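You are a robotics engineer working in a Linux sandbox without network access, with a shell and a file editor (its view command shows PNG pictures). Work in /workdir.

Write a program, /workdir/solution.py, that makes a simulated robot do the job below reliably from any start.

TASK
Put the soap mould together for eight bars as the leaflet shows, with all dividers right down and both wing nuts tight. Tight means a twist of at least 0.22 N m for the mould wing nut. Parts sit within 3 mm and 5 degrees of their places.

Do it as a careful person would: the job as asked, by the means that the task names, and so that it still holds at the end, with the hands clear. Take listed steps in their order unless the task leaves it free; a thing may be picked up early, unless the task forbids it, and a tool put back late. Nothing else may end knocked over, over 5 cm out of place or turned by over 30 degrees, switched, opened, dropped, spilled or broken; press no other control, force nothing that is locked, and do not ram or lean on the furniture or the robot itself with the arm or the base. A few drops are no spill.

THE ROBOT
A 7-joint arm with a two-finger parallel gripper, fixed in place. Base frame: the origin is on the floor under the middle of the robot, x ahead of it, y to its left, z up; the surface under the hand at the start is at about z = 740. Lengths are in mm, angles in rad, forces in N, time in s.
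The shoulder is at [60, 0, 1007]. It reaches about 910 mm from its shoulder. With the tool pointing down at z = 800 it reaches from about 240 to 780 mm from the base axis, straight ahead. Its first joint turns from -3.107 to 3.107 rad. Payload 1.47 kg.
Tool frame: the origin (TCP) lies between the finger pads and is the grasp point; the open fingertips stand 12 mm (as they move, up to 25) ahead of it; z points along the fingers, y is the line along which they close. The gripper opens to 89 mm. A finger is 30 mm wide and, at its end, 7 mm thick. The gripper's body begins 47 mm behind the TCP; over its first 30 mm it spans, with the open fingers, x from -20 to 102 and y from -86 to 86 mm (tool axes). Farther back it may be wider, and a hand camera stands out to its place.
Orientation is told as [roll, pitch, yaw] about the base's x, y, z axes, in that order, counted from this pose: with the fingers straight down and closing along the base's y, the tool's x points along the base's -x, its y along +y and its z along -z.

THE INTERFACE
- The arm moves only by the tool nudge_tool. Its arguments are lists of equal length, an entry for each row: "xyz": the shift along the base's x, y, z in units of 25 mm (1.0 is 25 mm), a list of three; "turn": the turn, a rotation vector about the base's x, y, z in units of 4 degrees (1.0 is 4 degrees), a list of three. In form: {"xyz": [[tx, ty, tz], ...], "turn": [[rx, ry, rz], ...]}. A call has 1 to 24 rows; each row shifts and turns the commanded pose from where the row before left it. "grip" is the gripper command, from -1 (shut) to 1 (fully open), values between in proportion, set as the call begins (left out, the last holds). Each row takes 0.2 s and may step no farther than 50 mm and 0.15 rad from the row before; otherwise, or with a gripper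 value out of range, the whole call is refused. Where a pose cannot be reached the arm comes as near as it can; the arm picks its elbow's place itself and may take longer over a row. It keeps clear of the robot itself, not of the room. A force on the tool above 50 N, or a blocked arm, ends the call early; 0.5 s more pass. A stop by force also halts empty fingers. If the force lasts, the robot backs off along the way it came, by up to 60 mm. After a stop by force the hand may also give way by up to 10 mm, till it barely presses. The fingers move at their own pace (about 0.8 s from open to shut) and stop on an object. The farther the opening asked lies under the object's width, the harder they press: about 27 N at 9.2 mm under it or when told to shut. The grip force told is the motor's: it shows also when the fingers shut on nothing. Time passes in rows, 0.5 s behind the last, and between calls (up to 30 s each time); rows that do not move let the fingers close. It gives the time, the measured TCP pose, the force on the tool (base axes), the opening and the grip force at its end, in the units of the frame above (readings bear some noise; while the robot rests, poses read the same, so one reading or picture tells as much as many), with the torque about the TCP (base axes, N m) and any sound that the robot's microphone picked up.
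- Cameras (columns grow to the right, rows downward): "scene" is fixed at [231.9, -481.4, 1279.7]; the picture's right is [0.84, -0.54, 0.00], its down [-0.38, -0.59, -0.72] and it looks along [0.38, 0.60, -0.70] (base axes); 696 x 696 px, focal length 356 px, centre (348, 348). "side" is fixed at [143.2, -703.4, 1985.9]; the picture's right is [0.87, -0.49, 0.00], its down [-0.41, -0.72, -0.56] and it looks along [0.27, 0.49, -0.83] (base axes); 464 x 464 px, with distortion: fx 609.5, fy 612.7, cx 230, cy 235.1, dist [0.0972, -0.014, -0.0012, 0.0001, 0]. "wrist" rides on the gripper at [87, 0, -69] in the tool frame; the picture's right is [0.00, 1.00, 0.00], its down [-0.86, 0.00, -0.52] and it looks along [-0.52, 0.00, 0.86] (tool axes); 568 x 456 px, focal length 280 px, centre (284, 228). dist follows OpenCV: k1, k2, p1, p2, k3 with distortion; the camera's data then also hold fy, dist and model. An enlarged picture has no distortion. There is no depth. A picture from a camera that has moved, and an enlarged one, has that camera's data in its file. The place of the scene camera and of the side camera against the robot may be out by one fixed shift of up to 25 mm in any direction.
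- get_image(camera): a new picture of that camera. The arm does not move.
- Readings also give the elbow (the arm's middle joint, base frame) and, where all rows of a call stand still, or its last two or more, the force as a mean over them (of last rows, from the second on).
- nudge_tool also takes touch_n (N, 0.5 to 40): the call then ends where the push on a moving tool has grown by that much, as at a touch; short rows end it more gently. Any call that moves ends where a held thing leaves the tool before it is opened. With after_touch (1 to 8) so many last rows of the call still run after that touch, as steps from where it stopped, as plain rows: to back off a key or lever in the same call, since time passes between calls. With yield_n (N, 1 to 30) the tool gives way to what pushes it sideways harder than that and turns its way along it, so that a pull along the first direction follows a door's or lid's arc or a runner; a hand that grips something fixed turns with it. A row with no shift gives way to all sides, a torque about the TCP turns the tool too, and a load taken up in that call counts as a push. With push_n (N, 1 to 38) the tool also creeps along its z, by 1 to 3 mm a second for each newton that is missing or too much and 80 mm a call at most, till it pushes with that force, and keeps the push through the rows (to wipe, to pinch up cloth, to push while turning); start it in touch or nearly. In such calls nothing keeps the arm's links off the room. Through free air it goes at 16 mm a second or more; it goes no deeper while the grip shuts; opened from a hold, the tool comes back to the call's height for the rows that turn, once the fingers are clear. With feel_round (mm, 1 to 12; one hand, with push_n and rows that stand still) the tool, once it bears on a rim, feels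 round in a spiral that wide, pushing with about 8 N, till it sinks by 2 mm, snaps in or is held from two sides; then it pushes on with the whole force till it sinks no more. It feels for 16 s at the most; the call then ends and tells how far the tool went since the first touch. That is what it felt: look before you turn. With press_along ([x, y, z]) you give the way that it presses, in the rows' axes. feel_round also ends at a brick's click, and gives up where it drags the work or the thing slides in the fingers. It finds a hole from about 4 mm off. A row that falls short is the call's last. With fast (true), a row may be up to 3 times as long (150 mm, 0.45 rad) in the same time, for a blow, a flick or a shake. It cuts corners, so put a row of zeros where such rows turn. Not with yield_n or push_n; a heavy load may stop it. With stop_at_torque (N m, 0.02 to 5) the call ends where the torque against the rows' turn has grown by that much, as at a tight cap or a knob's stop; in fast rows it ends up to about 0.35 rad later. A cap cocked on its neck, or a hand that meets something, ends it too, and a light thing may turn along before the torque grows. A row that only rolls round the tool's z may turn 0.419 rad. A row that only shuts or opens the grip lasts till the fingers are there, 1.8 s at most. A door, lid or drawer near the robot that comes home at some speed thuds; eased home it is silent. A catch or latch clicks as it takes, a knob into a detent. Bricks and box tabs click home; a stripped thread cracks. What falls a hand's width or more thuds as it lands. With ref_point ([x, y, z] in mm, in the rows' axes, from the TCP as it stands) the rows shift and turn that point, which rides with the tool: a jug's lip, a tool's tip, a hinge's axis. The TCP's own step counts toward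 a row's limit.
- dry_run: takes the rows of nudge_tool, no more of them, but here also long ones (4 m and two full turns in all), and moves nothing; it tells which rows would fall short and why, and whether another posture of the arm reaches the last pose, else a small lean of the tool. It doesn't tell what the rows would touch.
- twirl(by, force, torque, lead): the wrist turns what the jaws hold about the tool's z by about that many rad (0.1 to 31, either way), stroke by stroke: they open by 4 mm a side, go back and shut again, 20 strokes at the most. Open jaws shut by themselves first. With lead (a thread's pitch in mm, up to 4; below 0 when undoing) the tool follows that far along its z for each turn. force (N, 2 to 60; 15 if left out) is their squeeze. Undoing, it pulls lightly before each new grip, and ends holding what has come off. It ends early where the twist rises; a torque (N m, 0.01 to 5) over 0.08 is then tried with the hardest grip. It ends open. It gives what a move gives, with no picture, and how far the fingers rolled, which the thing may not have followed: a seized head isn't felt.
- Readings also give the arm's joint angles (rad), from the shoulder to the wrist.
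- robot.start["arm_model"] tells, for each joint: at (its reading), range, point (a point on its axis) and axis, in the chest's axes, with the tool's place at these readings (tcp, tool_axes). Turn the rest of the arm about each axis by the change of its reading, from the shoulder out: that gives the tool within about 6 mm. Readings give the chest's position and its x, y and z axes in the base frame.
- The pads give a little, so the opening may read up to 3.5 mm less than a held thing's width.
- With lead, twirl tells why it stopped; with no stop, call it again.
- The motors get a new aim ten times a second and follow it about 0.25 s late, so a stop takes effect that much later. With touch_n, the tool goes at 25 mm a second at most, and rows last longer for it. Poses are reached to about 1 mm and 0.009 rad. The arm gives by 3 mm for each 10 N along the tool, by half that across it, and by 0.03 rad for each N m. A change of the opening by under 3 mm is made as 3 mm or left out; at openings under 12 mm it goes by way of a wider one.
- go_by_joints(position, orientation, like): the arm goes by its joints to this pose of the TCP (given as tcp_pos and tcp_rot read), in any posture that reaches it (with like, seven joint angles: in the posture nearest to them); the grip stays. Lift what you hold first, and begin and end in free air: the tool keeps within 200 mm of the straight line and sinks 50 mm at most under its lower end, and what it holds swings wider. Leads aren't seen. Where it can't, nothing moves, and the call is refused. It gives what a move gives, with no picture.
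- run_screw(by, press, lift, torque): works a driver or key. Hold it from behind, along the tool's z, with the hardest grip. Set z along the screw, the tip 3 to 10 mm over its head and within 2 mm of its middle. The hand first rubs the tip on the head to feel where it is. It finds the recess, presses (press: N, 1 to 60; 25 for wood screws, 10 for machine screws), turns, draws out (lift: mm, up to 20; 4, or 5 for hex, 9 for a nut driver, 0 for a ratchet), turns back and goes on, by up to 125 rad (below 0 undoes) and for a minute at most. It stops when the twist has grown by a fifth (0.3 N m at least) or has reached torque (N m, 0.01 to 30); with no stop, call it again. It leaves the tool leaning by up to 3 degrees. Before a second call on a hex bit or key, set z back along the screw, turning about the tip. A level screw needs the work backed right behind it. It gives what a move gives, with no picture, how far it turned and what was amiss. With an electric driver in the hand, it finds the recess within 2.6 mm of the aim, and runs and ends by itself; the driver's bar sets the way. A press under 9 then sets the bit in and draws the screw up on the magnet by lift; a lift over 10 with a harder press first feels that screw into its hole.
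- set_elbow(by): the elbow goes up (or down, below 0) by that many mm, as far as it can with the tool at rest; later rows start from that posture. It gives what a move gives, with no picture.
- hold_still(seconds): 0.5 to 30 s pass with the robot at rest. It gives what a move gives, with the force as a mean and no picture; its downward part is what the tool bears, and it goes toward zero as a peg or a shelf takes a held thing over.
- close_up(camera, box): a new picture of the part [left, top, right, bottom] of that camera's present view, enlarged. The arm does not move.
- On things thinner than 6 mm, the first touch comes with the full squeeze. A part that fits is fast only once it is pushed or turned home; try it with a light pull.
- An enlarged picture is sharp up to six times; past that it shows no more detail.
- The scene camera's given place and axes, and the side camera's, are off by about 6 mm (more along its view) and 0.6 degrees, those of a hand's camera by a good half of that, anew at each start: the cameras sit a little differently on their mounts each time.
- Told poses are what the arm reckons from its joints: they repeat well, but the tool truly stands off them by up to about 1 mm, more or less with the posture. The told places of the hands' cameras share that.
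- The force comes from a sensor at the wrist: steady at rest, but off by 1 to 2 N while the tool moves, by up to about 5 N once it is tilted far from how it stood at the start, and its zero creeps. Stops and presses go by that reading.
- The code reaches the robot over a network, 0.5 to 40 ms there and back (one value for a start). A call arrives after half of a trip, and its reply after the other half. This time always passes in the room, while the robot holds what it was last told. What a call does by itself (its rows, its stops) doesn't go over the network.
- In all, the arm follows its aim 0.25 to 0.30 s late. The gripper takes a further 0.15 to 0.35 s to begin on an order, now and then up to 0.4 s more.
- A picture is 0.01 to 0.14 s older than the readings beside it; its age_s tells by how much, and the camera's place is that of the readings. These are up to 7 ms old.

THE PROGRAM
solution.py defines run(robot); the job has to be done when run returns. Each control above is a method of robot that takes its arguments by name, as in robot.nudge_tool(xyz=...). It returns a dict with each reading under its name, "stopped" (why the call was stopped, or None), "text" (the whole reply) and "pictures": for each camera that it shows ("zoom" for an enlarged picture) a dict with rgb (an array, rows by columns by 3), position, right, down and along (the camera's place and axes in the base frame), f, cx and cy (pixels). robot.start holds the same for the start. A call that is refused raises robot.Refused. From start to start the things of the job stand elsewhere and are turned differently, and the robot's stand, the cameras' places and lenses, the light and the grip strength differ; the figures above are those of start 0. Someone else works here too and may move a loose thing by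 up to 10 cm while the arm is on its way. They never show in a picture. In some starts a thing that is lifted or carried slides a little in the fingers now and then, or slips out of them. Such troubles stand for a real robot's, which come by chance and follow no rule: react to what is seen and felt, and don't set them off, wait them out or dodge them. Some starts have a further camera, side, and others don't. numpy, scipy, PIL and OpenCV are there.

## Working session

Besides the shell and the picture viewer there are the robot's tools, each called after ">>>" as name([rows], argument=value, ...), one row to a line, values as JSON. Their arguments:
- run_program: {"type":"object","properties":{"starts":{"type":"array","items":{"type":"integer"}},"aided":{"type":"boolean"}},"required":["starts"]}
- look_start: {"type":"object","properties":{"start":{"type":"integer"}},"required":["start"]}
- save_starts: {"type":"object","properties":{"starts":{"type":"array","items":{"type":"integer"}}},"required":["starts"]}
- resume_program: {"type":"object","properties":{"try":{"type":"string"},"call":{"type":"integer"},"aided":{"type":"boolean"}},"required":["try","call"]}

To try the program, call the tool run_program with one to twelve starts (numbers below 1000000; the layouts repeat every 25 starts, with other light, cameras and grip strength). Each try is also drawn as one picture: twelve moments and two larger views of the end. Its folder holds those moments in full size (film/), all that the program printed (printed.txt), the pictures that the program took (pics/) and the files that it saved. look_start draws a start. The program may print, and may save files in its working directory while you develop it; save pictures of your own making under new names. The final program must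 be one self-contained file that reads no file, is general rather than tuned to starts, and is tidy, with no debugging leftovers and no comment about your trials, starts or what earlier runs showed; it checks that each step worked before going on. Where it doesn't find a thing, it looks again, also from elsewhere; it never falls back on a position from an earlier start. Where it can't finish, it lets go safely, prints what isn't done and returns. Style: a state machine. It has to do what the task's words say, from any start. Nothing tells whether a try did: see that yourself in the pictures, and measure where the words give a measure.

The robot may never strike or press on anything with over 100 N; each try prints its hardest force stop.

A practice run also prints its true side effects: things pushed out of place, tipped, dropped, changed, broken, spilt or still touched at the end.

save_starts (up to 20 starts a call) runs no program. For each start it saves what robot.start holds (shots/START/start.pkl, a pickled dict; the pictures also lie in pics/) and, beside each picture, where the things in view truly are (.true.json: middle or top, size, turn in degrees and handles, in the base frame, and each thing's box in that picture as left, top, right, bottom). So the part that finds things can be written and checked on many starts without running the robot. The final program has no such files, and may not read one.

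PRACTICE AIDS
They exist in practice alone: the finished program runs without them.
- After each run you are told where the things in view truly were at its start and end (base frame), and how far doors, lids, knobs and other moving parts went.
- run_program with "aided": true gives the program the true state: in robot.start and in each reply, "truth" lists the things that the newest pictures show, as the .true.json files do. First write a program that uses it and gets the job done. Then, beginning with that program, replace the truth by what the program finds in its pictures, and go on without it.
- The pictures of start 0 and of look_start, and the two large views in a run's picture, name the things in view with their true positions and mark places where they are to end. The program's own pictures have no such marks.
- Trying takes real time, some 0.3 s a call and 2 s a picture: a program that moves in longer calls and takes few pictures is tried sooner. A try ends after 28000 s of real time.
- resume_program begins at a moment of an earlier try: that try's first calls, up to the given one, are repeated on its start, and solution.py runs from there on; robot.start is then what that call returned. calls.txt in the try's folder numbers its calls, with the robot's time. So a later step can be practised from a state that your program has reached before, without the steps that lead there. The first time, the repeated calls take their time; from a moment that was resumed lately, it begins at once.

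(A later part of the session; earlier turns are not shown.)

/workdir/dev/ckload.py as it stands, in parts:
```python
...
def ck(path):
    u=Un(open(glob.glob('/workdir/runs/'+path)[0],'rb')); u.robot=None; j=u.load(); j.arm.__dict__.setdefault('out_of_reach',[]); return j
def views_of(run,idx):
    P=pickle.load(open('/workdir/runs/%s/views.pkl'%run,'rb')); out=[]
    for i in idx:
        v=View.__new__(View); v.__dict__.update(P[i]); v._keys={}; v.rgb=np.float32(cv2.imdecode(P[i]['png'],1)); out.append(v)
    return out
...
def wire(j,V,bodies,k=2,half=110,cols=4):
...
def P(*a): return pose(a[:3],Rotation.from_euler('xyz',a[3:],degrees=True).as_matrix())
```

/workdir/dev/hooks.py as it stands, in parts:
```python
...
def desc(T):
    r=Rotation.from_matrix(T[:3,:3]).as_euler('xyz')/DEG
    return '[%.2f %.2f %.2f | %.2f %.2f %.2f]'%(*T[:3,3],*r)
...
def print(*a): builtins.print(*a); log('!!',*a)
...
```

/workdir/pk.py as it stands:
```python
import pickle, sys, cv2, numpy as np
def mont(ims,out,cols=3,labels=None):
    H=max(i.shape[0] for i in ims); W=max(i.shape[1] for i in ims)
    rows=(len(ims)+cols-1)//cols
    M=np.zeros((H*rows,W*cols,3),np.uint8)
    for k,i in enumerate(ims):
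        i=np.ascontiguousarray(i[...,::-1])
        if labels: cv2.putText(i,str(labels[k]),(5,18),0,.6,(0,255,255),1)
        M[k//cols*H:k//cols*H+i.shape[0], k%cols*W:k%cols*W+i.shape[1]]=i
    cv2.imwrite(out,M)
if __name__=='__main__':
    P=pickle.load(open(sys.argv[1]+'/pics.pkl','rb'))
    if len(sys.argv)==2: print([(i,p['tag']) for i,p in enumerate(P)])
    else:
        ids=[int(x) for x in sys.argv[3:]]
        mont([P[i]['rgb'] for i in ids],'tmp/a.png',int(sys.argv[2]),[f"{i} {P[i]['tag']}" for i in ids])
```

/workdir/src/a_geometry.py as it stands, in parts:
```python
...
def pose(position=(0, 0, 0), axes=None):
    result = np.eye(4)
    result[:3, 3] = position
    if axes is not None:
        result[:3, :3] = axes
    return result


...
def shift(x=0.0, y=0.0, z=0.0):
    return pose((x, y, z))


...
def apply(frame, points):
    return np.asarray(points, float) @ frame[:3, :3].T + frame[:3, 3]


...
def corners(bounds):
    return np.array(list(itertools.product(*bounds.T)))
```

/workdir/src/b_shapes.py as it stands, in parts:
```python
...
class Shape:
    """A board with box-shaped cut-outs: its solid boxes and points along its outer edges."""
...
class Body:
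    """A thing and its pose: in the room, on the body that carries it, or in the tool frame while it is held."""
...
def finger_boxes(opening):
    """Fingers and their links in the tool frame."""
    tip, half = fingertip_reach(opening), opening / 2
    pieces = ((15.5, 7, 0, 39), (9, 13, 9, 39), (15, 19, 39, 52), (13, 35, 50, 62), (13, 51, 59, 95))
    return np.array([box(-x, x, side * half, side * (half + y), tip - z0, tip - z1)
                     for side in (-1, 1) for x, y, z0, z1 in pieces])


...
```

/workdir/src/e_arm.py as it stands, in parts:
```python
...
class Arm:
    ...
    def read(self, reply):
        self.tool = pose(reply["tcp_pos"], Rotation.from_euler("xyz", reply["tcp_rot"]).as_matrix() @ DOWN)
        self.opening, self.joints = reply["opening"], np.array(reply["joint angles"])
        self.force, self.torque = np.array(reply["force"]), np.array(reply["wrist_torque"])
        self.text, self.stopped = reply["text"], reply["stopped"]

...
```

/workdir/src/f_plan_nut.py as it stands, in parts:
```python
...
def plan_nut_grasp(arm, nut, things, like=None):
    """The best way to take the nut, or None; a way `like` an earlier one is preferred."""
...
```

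```bash
cd /workdir; W=130 ./lg runs/034_start61 | sed -n '/^DROP WN/,$p' | grep -v " s by" | head -120
```

```text
DROP WN at [543.73 -352.62 853.15 | 3.06 0.31 -173.93] in base [-121.5 -323.03 102.14]
 #891 n5 grip=-0.45 p 584.5 -291.6 880.1 F -1.1 0.1 -1.5 M 0.04 -0.18 0.04 o24.8 e 0.4 0.0 -0.0
 #892 n1 grip=-1.0 p 584.4 -291.7 880.0 F -1.4 0.0 -1.5 M 0.06 -0.22 0.04 o0.0 e 0.3 -0.1 -0.1
!! Setback: the part has left the fingers
== recover #892
 #893 h secon=0.5 p 584.4 -291.7 880.0 F -1.4 0.3 -1.6 M 0.02 -0.23 0.03 o0.0 
 #894 n1 p 584.4 -291.7 880.0 F -1.5 0.1 -1.2 M 0.04 -0.23 0.04 o0.0 e 0.3 -0.1 0.0
 #895 n1 grip=-0.82 p 584.4 -291.7 880.0 F -1.3 0.2 -1.4 M 0.04 -0.20 0.04 o8.0 e 0.3 -0.1 0.0
 #896 n6 p 584.2 -292.0 935.8 F -1.5 0.2 -1.1 M 0.02 -0.24 0.02 o8.0 e 0.1 -0.4 0.8
== search #896
 #897 n1 grip=1.0 p 584.3 -292.2 934.8 F -1.4 0.1 -1.2 M 0.03 -0.21 0.03 o88.8 e 0.2 -0.6 -0.2
 #898 n18 p 442.6 -288.5 987.2 F -0.7 0.2 -1.3 M -0.04 -0.17 0.04 o88.8 e 0.0 -0.0 -0.2
 #899 n1 p 442.9 -288.6 987.2 F -0.7 0.2 -1.1 M -0.02 -0.16 0.04 o88.8 e 0.3 -0.1 -0.2
 #901 n5 p 555.5 -374.4 987.2 F -0.8 0.1 -1.3 M -0.02 -0.19 0.08 o88.8 e 0.3 -0.4 -0.2
 #902 n1 p 555.4 -374.4 987.0 F -0.4 0.3 -1.2 M -0.05 -0.14 0.03 o88.8 e 0.2 -0.4 -0.4
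 #904 n9 p 647.4 -251.1 986.7 F -0.7 0.5 -1.3 M -0.06 -0.20 0.03 o88.8 e 1.0 0.4 -0.7
 #905 n1 p 646.9 -251.3 987.2 F -0.6 0.4 -1.2 M -0.04 -0.16 0.03 o88.8 e 0.5 0.2 -0.2
 #907 n5 p 532.6 -167.9 986.8 F -0.4 0.3 -0.7 M -0.01 -0.10 0.03 o88.8 e -0.4 0.2 -0.6
 #908 n1 p 533.0 -168.3 986.9 F -0.7 0.3 -0.9 M -0.01 -0.17 0.04 o88.8 e -0.0 -0.2 -0.5
 fit v[121, 122, 123, 124] B 236/310 e33 d[-1.03 0.21 -0.41 -0.01 0.03 -0.04]
 fit v[121, 122, 123, 124] B 236/311 e33 d[0.14 0.2 -0.06 -0.01 -0.01 -0.03]; LS 310/361 e23 d[-0.1 -0.16 -0.03 0.01 0 0.07]; LS 1
== choose #909
== study_nut #909
 #910 n1 grip=0.13 p 532.9 -168.2 986.8 F -0.8 0.5 -1.0 M -0.04 -0.17 0.03 o50.0 e -0.1 -0.1 -0.6
 #911 n6 p 504.9 -333.5 854.3 F -1.2 0.2 -1.3 M -0.03 -0.23 0.05 o50.0 e -0.1 -0.6 -0.5
 #912 n1 p 505.0 -333.0 854.5 F -1.3 0.2 -1.3 M -0.03 -0.24 0.05 o50.0 e 0.0 -0.1 -0.3
 nut search [125] 0.69 [511.77 -337.87 748.62 | -6.89 -18.54 175.21] 
== slide #913
!! Setback: a wing nut has no room round it for the fingers
 #914 n1 grip=-1.0 p 505.0 -332.6 854.4 F -1.0 0.2 -1.1 M -0.01 -0.19 0.05 o0.0 e 0.0 0.3 -0.4
 #915 n5 p 514.9 -339.3 834.5 F -1.5 0.4 -1.2 M -0.01 -0.22 0.03 o0.0 e 0.3 -0.1 0.1
 #916 n1 p 515.3 -339.0 814.9 F -1.5 0.4 -1.1 M -0.02 -0.23 0.03 o0.0 e 0.7 0.2 -0.0
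 #917 n22 touch=3 p 515.4 -339.5 800.3 F -1.9 0.4 -0.5 M -0.01 -0.26 0.03 o0.0 TOUCH13: e 0.8 -0.3 0.0
 #918 n3 p 515.3 -339.7 800.2 F -2.5 0.5 3.2 M -0.01 -0.25 0.04 o0.0 e 0.7 -0.5 2.9
 #919 n24 touch=12 p 514.5 -410.8 797.6 F -1.4 0.3 -1.4 M 0.00 -0.22 0.03 o0.0 
 #920 n13 touch=12 p 514.5 -449.2 797.3 F -1.4 0.6 -1.4 M -0.04 -0.22 0.03 o0.0 e -0.1 0.0 0.0
 #921 n9 p 514.4 -449.3 847.2 F -1.7 0.4 -1.3 M -0.02 -0.28 0.04 o0.0 e -0.2 -0.1 -0.1
== choose #921
== study_nut #921
 #922 n1 grip=0.13 p 514.4 -449.3 847.3 F -1.5 0.3 -1.3 M 0.00 -0.24 0.03 o50.4 e -0.2 -0.1 0.0
 #923 n5 p 498.7 -434.0 845.0 F -1.2 0.0 -0.9 M 0.02 -0.20 0.08 o50.4 e -0.2 0.5 0.6
 #924 n1 p 498.9 -434.3 844.7 F -1.0 0.2 -1.2 M -0.02 -0.21 0.07 o50.4 e -0.0 0.2 0.3
 nut search [126] 0.00 [510.97 -447.37 748.62 | -6.89 -18.54 175.21] 
!! Setback: a wing nut is not where it was
== search #925
 #926 n1 grip=1.0 p 498.9 -434.3 844.7 F -1.2 -0.1 -1.0 M 0.01 -0.22 0.09 o88.8 e -0.0 0.2 0.3
 #927 n5 p 377.5 -407.0 987.4 F -0.8 0.0 -0.7 M 0.01 -0.15 0.06 o88.8 e -0.3 0.7 0.0
 #928 n1 p 378.0 -407.3 987.2 F -0.9 0.0 -0.8 M 0.01 -0.16 0.10 o88.8 e 0.2 0.4 -0.2
 #930 n5 p 463.5 -520.3 988.5 F -0.8 0.1 -1.0 M -0.01 -0.16 0.09 o88.8 e 0.1 0.0 1.1
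 #931 n1 p 463.4 -520.2 987.2 F -0.8 -0.1 -0.9 M 0.01 -0.16 0.11 o88.8 e 0.0 0.1 -0.2
 #933 n11 p 584.9 -426.9 987.6 F -0.8 0.5 -0.8 M -0.06 -0.19 0.04 o88.8 e 0.4 -0.4 0.2
 #934 n1 p 584.7 -426.7 987.2 F -0.8 0.1 -0.9 M 0.00 -0.17 0.06 o88.8 e 0.2 -0.2 -0.2
 #936 n5 p 498.0 -315.1 987.5 F -0.8 0.1 -1.2 M 0.00 -0.20 0.06 o88.8 e 0.2 0.4 0.1
 #937 n1 p 498.2 -316.0 987.8 F -0.6 0.2 -1.0 M -0.03 -0.15 0.04 o88.8 e 0.4 -0.5 0.4
 fit v[127, 128, 129, 130] B 82/90 e0 d[-0.04 0.01 0.06 -0.01 0 0.03]
 fit v[127, 128, 129, 130] B 81/90 e0 d[0.08 -0.06 0.04 0 0 0.03]; LS 77/87 e6 d[0.06 0 0. 0.01 0 -0.08]; LS 0/0 e0 d[0. 0 0. 0 0.
== choose #938
== study_nut #938
 #939 n1 grip=0.13 p 498.1 -316.0 987.7 F -0.6 0.2 -1.1 M -0.02 -0.17 0.05 o50.0 e 0.3 -0.5 0.3
 #940 n5 p 506.6 -355.1 854.9 F -0.7 0.0 -0.8 M 0.00 -0.15 0.06 o50.0 e 0.0 -0.4 0.1
 #941 n1 p 506.2 -354.6 855.0 F -1.0 0.2 -1.0 M -0.02 -0.19 0.05 o50.0 e -0.4 0.1 0.2
 nut search [131] 0.89 [509.69 -356.54 755.48 | 101.47 15.29 65.97] 
 #943 n5 p 527.9 -365.4 838.7 F -1.6 0.2 -0.8 M 0.01 -0.25 0.03 o50.0 e 0.2 -0.4 0.5
 #944 n2 p 527.5 -365.0 810.5 F -1.5 0.3 -1.1 M 0.00 -0.25 0.05 o50.0 e -0.2 -0.0 -0.5
 nut fit [131, 132] 0.73 [509.95 -357.80 758.28 | 120.05 -7.56 63.82] 
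 nut search [131, 132] 0.74 [509.98 -356.26 755.94 | 98.55 -22.65 55.67] 
== take_nut #945
 #946 n1 grip=-0.07 p 527.6 -365.0 811.0 F -1.5 0.1 -1.1 M 0.03 -0.24 0.05 o40.7 e -0.1 -0.0 0.0
 #947 n3 p 530.5 -369.8 795.2 F -1.3 0.2 -1.2 M 0.02 -0.22 0.02 o40.7 e 0.5 -0.2 -0.0
 #948 n1 p 530.5 -369.6 795.3 F -1.3 0.2 -1.2 M 0.03 -0.21 0.03 o40.7 e 0.5 -0.0 0.1
 #949 n7 touch=5 p 530.6 -369.4 788.2 F -1.5 0.5 -1.1 M 0.04 -0.20 0.02 o40.7 TOUCH5: e 0.6 0.2 0.0
!! Setback: the fingers met something beside the wing nut
== recover #949
 #950 h secon=0.5 p 530.6 -369.7 788.3 F -1.3 0.3 -1.0 M 0.01 -0.22 0.03 o40.7 
 #951 n1 p 530.6 -369.7 788.3 F -1.5 0.3 -1.0 M 0.00 -0.22 0.03 o40.7 e 0.6 -0.1 0.0
 #952 n1 grip=0.1 p 530.6 -369.7 788.3 F -1.5 0.4 -1.0 M 0.00 -0.25 0.03 o48.9 e 0.6 -0.1 0.0
 #953 n6 p 529.4 -370.6 843.2 F -1.0 0.1 -1.0 M 0.03 -0.17 0.03 o48.9 e 0.1 0.1 -0.1
== search #953
 #954 n1 grip=1.0 p 529.4 -370.6 843.1 F -1.4 0.4 -0.9 M 0.00 -0.22 0.03 o88.8 e 0.1 0.1 -0.2
 #955 n7 p 390.9 -344.3 987.1 F -1.0 0.2 -0.9 M -0.01 -0.20 0.07 o88.8 e -0.2 -0.1 -0.3
 #956 n1 p 391.4 -344.5 986.8 F -0.8 0.1 -0.7 M 0.01 -0.15 0.08 o88.8 e 0.3 -0.3 -0.6
 #958 n5 p 489.7 -447.0 987.0 F -0.8 0.0 -0.5 M 0.01 -0.17 0.08 o88.8 e 0.9 -0.6 -0.4
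 #959 n1 p 488.8 -446.2 986.8 F -0.8 0.0 -0.7 M 0.01 -0.16 0.08 o88.8 e -0.0 0.2 -0.6
 #961 n9 p 598.6 -339.7 987.9 F -0.4 0.3 -0.5 M -0.03 -0.11 0.03 o88.8 e 0.4 0.0 0.5
 #962 n1 p 598.4 -339.7 986.8 F -0.8 0.2 -0.9 M -0.01 -0.17 0.04 o88.8 e 0.2 0.0 -0.6
 #964 n5 p 499.3 -239.1 986.8 F -0.9 0.1 -1.3 M 0.01 -0.23 0.07 o88.8 e -0.0 0.4 -0.6
 #965 n1 p 499.6 -239.7 987.1 F -0.9 0.1 -0.7 M 0.02 -0.18 0.07 o88.8 e 0.3 -0.2 -0.3
 fit v[133, 134, 135, 136] B 239/256 e47 d[-0.2 0.25 -0.02 0 0.03 -0.02]
 fit v[133, 134, 135, 136] B 240/256 e47 d[-0.08 -0.18 0.03 -0.01 0.03 0.]; LS 176/199 e18 d[-0.13 0.15 -0.03 0.02 0 0.08]; LS 30/
== choose #966
== study_nut #966
 #967 n1 grip=0.13 p 499.6 -239.8 987.1 F -0.8 0.2 -0.8 M 0.00 -0.17 0.05 o50.0 e 0.3 -0.3 -0.3
 #968 n6 p 509.7 -355.4 854.1 F -0.9 0.2 -1.0 M -0.01 -0.18 0.07 o50.0 e 0.1 -0.4 -0.7
 #969 n1 p 509.6 -355.2 854.3 F -1.0 0.5 -0.8 M -0.06 -0.19 0.05 o50.0 e -0.0 -0.2 -0.5
 nut search [137] 0.88 [509.74 -356.75 755.59 | 102.34 15.66 66.53] 
 #971 n5 p 528.4 -364.7 839.3 F -1.5 0.3 -0.8 M 0.00 -0.25 0.04 o50.0 e 0.6 0.4 1.1
 #972 n2 p 528.3 -365.8 811.1 F -1.3 0.4 -0.9 M -0.01 -0.21 0.03 o50.0 e 0.5 -0.7 0.1
 nut fit [137, 138] 0.75 [509.52 -357.76 757.64 | 109.29 -19.12 58.15] 
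 nut search [137, 138] 0.75 [509.64 -356.89 756.47 | 101.15 -22.25 56.01] 
== take_nut #973
 #974 n1 grip=-0.07 p 528.1 -365.4 811.2 F -1.3 -0.3 -0.9 M 0.09 -0.22 0.04 o42.0 e 0.3 -0.3 0.2
 #975 n3 p 530.1 -369.6 795.5 F -1.3 0.0 -1.0 M 0.06 -0.19 0.03 o42.0 e 0.3 0.2 0.3
 #976 n1 p 530.0 -369.5 795.3 F -1.5 0.2 -0.9 M 0.03 -0.24 0.03 o42.0 e 0.2 0.3 0.1
 #977 n7 touch=5 p 530.2 -369.6 788.2 F -1.4 0.5 -0.6 M 0.00 -0.19 0.03 o42.0 TOUCH5: e 0.4 0.2 0.0
!! Setback: the fingers met something beside the wing nut
== recover #977
 #978 h secon=0.5 p 530.2 -369.7 788.2 F -1.6 0.3 -0.8 M 0.00 -0.23 0.03 o42.0 
 #979 n1 p 530.2 -369.7 788.2 F -1.4 0.2 -0.8 M 0.00 -0.20 0.03 o42.0 e 0.4 0.1 0.0
 #980 n1 grip=0.13 p 530.2 -369.7 788.2 F -1.5 0.5 -0.8 M -0.04 -0.22 0.03 o50.0 e 0.4 0.1 0.0
 #981 n6 p 529.2 -370.6 843.5 F -1.5 0.2 -1.2 M 0.03 -0.23 0.02 o50.0 e 0.2 0.3 0.3
== search #981
 #982 n1 grip=1.0 p 529.3 -370.7 843.6 F -1.3 0.4 -1.2 M 0.00 -0.21 0.03 o88.8 e 0.3 0.2 0.4
 #983 n7 p 390.7 -344.3 986.8 F -0.7 0.1 -0.7 M 0.02 -0.13 0.07 o88.8 e 0.0 -0.2 -0.6
 #984 n1 p 390.6 -344.1 986.8 F -0.6 0.1 -0.5 M 0.02 -0.12 0.05 o88.8 e -0.1 -0.0 -0.6
 #986 n5 p 489.1 -447.0 987.3 F -0.6 -0.1 -0.6 M 0.02 -0.15 0.06 o88.8 e 0.7 -0.7 -0.1
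 #987 n1 p 488.8 -446.7 987.4 F -0.7 0.0 -1.1 M 0.00 -0.16 0.06 o88.8 e 0.4 -0.4 0.0
 #989 n9 p 598.0 -340.2 987.6 F -0.8 0.2 -1.2 M -0.01 -0.17 0.06 o88.8 e 0.2 -0.4 0.2
 #990 n1 p 597.8 -339.8 986.9 F -0.6 0.4 -0.9 M -0.02 -0.15 0.05 o88.8 e 0.0 -0.0 -0.5
 #992 n5 p 499.8 -239.9 988.2 F -0.6 0.3 -1.0 M -0.01 -0.15 0.02 o88.8 e 0.8 -0.4 0.8
 #993 n1 p 499.1 -239.3 986.9 F -0.6 0.5 -0.9 M -0.03 -0.14 0.02 o88.8 e 0.1 0.2 -0.5
```

```bash
cd /workdir; cat src/f_plan_nut.py src/d_nut.py
```

```text
# ---------------------------------------------------------------- planning for the wing nuts

STAND_UP_PITCH = 63 * DEG


@dataclass
class NutGrasp:
    """How a nut is taken, and whether it can be screwed on that way or has to be set down again."""
    tool: np.ndarray
    width: float
    for_screwing: bool
    play: float = 5.0

    @property
    def opening(self):
        return self.width + 2 * self.play


def stands(frame):
    return frame[2, 2] > math.cos(12 * DEG)


def nut_grasps(frame):
    """Ways to take a nut from where it rests, with their cost."""
    level = apply(frame, np.concatenate(NUT_PIECES))[:, 2].min()
    holds = [(EX, TIP_HEIGHT, WING_SPAN), (EY, 5.0, 2 * HUB_RADIUS) if stands(frame) else (EZ, NUT.middle[2], NUT.size[2])]
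    for (across, height, width), flip, pitch, roll, aside in itertools.product(
            holds, (-1, 1), (0, -3, -10, 10, -20, 20, -30, 30), (0, -7, 7), (0, -7, 7, -11, 11, -14, 14)):
        closing, point = frame[:3, :3] @ across, apply(frame, (0, 0, height))
        flat, droop = closing * (1, 1, 0), max(0.0, width / 2 * abs(closing[2]) - 1.3) * (across is EX)
        if norm(flat) < 0.88:
            continue
        width *= norm(flat) if across is EX else 1
        axes = tool_axes(math.atan2(flat[1], flat[0]) + flip * math.pi / 2, pitch * DEG, roll * DEG)
        axes = rot(0.07 * np.cross(flat, closing)) @ axes
        for_screwing = across is EY and pitch == roll == aside == 0
        for_tipping = across is EX and aside == -7 and pitch <= 0 and axes[:, 0] @ frame[:3, 2] > 0.7
        cost = 0 if for_screwing or for_tipping else 8 + abs(aside) / 2
        tool = pose(point - axes @ (aside, 0, fingertip_reach(width)), axes)
        lowest = apply(tool, corners(box(-15.5, 15.5, -width / 2 - 7, width / 2 + 7, 0, fingertip_reach(width))))
        depth = (lowest[:, 2].min() - level) / -axes[2, 2]
        if depth - droop > 1.8:
            cost += abs(pitch + 2) / 6 + abs(roll) / 4 + max(0.0, 4 - depth + droop)
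            for play in (5.0, 2.5):
                yield cost + 5 - play, NutGrasp(tool @ shift(z=depth), width, for_screwing, play)


def plan_nut_grasp(arm, nut, things, like=None):
    """The best way to take the nut, or None; a way `like` an earlier one is preferred."""
    around = [thing for thing in things if thing not in (nut, TABLE)]
    options = [(cost + strain(arm, grasp.tool, 40) + (0 if like is None else gap(like, grasp.tool)[1] / 3), grasp)
               for cost, grasp in nut_grasps(nut.pose)]
    for cost, grasp in sorted(options, key=lambda option: option[0]):
        if cost < math.inf and min(hand_clearance(shift(z=rise) @ grasp.tool, grasp.opening, around)
                                   for rise in (2.5, 30)) > 1.5:
            return grasp
    return None


def plan_nut_rest(arm, nut, things):
    """The tool's pose that sets the held nut down on a free spot: tipped up onto its hub, or level."""
    around = [thing for thing in things if thing not in (nut, TABLE)]
    here, hub_stands_out, options = arm.aim @ nut.pose, nut.pose[0, 3] < -16, []
    for spot, heading in itertools.product(table_spots(arm, things), np.arange(-105, 106, 15) * DEG):
        axes = tool_axes(arm.bearing(spot) + heading)
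        if hub_stands_out and tool_axes(0, STAND_UP_PITCH)[2] @ nut.pose[:3, 2] > math.cos(36 * DEG) > here[2, 2]:
            axes = axes @ rot(EY * STAND_UP_PITCH)
        else:
            axis = axes @ nut.pose[:3, 2]
            wanted = EZ if here[2, 2] > 0.7 else unit(axis * (1, 1, 0))
            axes = rot(unit(np.cross(axis, wanted)) * math.acos(min(axis @ wanted, 1))) @ axes
        tool = set_down(pose(spot, axes @ nut.pose[:3, :3]), TABLE_Z) @ inv(nut.pose)
        options.append((strain(arm, tool, 40) + norm(spot[:2] - here[:2, 3]) / 150 + abs(norm(spot[:2]) - 540) / 150
                        + abs(heading - arm.heading(arm.aim)) / 3, tool))

    def crowding(tool):
        room = min(hand_clearance(tool, 60, around), clearance(tool @ nut.pose, NUT.solids, around) - 30)
        return max(0, 50 - room) / 10 if room > 10 else math.inf
    return cheapest(options, crowding)


# ---------------------------------------------------------------- the wing nuts in pictures

LYING = spin(EX * 93 * DEG)
NUT_ATTITUDES = (np.eye(4), LYING, LYING @ spin(EZ * 19 * DEG), LYING @ spin(-EZ * 19 * DEG), spin(EX * 125 * DEG))


def brass(view, grey, wooden):
    """From 0 to 1, how surely each pixel is brass; `grey` is the table's colour, and `wooden` marks where wood is."""
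    red, green, blue = np.moveaxis(cv2.GaussianBlur(view.rgb, (0, 0), 1.0) * (grey.mean() / grey), -1, 0)
    yellow = (green - blue - 0.5 * np.maximum(red - green, 0)) / (red + green + blue + 30)
    return ramp(yellow - 0.027 * wooden, 0.033, 0.063)


def set_down(frame, level):
    """The nut's pose, raised or lowered until it rests on the level."""
    return shift(z=level - apply(frame, np.concatenate(NUT_PIECES))[:, 2].min()) @ frame


class NutOutline:
    """Compares the outline of a nut at some pose with the brass in a few enlarged views."""
    SHRINK = 6

    def __init__(self, eye, views, grey, others):
        self.eye, self.views, self.targets, self.valid = eye, views, [], []
        for view in views:
            covered = outline_mask(eye, view, view.tool, finger_boxes(view.opening + 0.6))
            wooden = np.any([outline_mask(eye, view, body.frame, body.shape.bounds[None], 2)
                             for body in others if "wood" in body.shape.colour], axis=0)
            metal = brass(view, grey, wooden)
            glare = (metal < 0.9) & (view.rgb[..., 1] > 215)
            self.valid.append(np.float32(~covered & ~glare))
            self.targets.append(self.coarse(metal * self.valid[-1]))

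    def coarse(self, image):
        small = cv2.resize(image, None, fx=1 / self.SHRINK, fy=1 / self.SHRINK, interpolation=cv2.INTER_AREA)
        return cv2.GaussianBlur(small, (0, 0), 1.0)

    def drawn(self, nut):
        for view, valid in zip(self.views, self.valid):
            image = np.zeros(valid.shape, np.uint8)
            for piece in NUT_PIECES:
                pixels = self.eye.project(view, apply(view.frame_of(nut), piece)).clip(-4000, 4000)
                cv2.fillConvexPoly(image, cv2.convexHull(np.int32(np.round(16 * pixels))), 255, cv2.LINE_AA, 4)
            yield self.coarse(image * valid / 255)

    def agreement(self, nut):
        """The share that the drawn outline and the brass next to it have in common."""
        common = either = 1e-6
        for image, target in zip(self.drawn(nut), self.targets):
            target = target * cv2.dilate(np.uint8(image > 0.3), np.ones((13, 13), np.uint8))
            common, either = common + np.minimum(image, target).sum(), either + np.maximum(image, target).sum()
        return common / either * (either > 30)

    def fit(self, nut, freedom, level=None):
        """Moves the nut onto the brass, within `freedom`; with `level` it stays at rest on that height."""
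        start = nut.pose @ shift(*NUT.middle)

        def errors(change):
            nut.pose = nudged(start, change * freedom) @ shift(*-NUT.middle)
            if level is not None:
                nut.pose = set_down(nut.pose, level)
            return np.concatenate([0.5 * change] + [(image - target).ravel()
                                                    for image, target in zip(self.drawn(nut), self.targets)])

        def slopes(change):
            steps = np.diag(np.minimum(slack(0.25, 0.25, 0.25, 1.5, 1.5, 1.5) / freedom, 1))
            return np.array([(errors(change + step) - errors(change - step)) / (2 * step.sum()) for step in steps]).T

        errors(optimize.least_squares(errors, np.zeros(6), slopes, xtol=0.01, ftol=0.002, max_nfev=14).x)
        return self.agreement(nut)

    def search(self, nut, level):
        """Tries the nut in each way that it can rest, at the brass nearest to its last known place."""
        labels, count = ndimage.label(self.targets[0] > 0.5)
        blobs = [np.argwhere(labels == k + 1) for k in range(count)]
        places = [self.eye.on_level(self.views[0], (blob.mean(axis=0)[::-1] + 0.5) * self.SHRINK, level + 8)
                  for blob in blobs if len(blob) > 25]
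        if not places:
            return 0.0
        place = min(places, key=lambda point: norm(point - apply(nut.pose, NUT.middle)))
        trials = [max((Body(NUT, set_down(flat_pose(*place, yaw) @ attitude @ shift(*-NUT.middle), level))
                       for yaw in np.arange(0, 360, 15) * DEG), key=self.agreement) for attitude in NUT_ATTITUDES]
        shares = [self.fit(trial, slack(4, 4, 4, 5, 8, 8), level) for trial in trials]
        nut.pose = trials[int(np.argmax(shares))].pose
        return max(shares)
```

```bash
cd /workdir; ./sv 3 1 034_start61:125 034_start61:131 034_start61:132 034_start61:138 034_start61:133n 034_start61:134n
```

```text
(no output)
```

View /workdir/tmp/a.png

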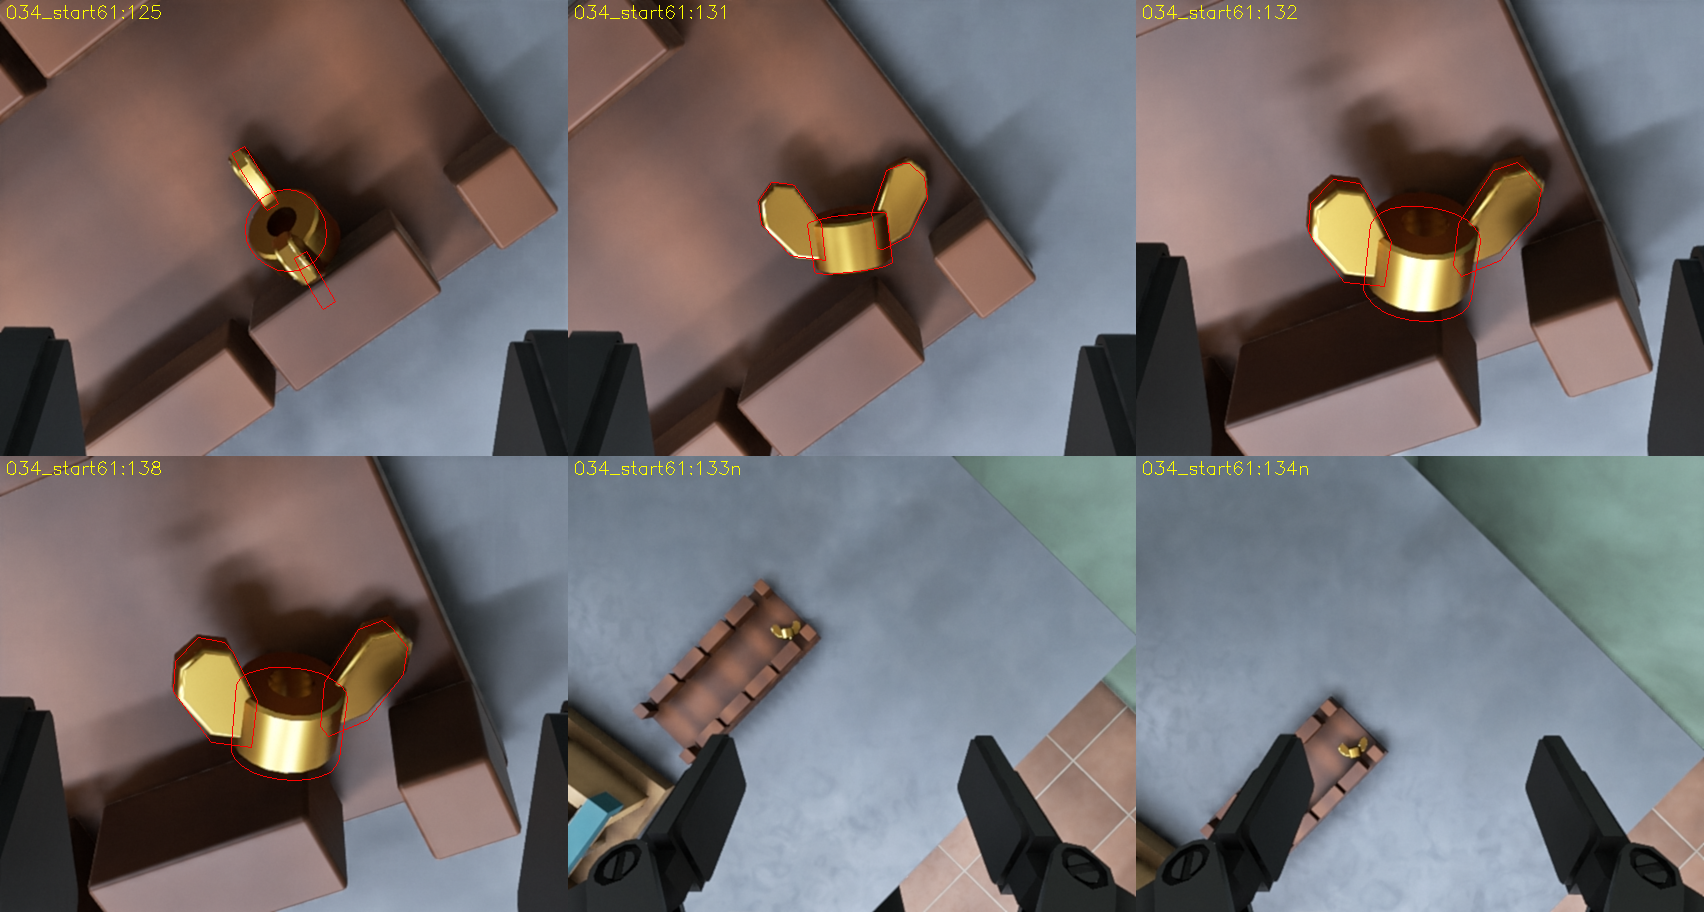

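```bash
cd /workdir; ls runs/034_start61 | grep study | tr '\n' ' '; cat > /tmp/v.py <<'E'
exec(open('/workdir/dev/ckload.py').read())
j=ck('034_start61/ck_966_study_nut.pkl')
for f in j.fixtures: builtins.print(f.shape.name,desc(f.pose))
j.nut.pose=P(509.64,-356.89,756.47,101.15,-22.25,56.01)
g=plan_nut_grasp(j.arm,j.nut,j.things); builtins.print(desc(g.tool),g.width,g.play)
T=g.tool
builtins.print(apply(T,corners(finger_boxes(g.opening)[0])),apply(T,corners(finger_boxes(g.opening)[5])))
V=views_of('034_start61',[133,134,135,136])
rack=j.fixtures[-1]
pegs=[Body(Shape('p','red',(15,212,16)),rack.pose@shift(x,0,16)) for x in (-40,40)]
wire(j,V,[rack]+pegs,4,70,2)
E
python3 /tmp/v.py
```

```text
ck_1024_study_nut.pkl ck_1052_study_nut.pkl ck_1080_study_nut.pkl ck_1108_study_nut.pkl ck_1142_study_nut.pkl ck_1171_study_nut.pkl ck_1202_study_nut.pkl ck_1234_study_nut.pkl ck_1265_study_nut.pkl ck_1294_study_nut.pkl ck_702_study_nut.pkl ck_726_study_nut.pkl ck_870_study_nut.pkl ck_909_study_nut.pkl ck_921_study_nut.pkl ck_938_study_nut.pkl ck_966_study_nut.pkl ck_994_study_nut.pkl table [0.00 0.00 740.00 | 0.00 0.00 0.00]
leaflet [835.10 -8.10 740.00 | 62.00 0.00 -90.00]
rack [535.42 330.89 746.00 | 0.00 0.00 89.90]
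rack [533.76 -275.51 746.00 | 0.00 0.00 -0.14]
[529.80 -369.83 771.20 | -178.59 0.00 -33.99] 31.468377136597258 5.0
[[ 532.24 -338.48  787.04]
 [ 532.78 -337.69  748.05]
 [ 528.33 -344.28  786.86]
 [ 528.87 -343.49  747.88]
 [ 557.95 -355.81  787.04]
 [ 558.48 -355.02  748.05]
 [ 554.04 -361.61  786.86]
 [ 554.57 -360.82  747.88]] [[ 505.16 -378.66  785.85]
 [ 505.69 -377.86  746.86]
 [ 501.24 -384.46  785.68]
 [ 501.78 -383.66  746.69]
 [ 530.86 -395.99  785.85]
 [ 531.39 -395.19  746.86]
 [ 526.95 -401.79  785.68]
 [ 527.48 -400.99  746.69]]
```

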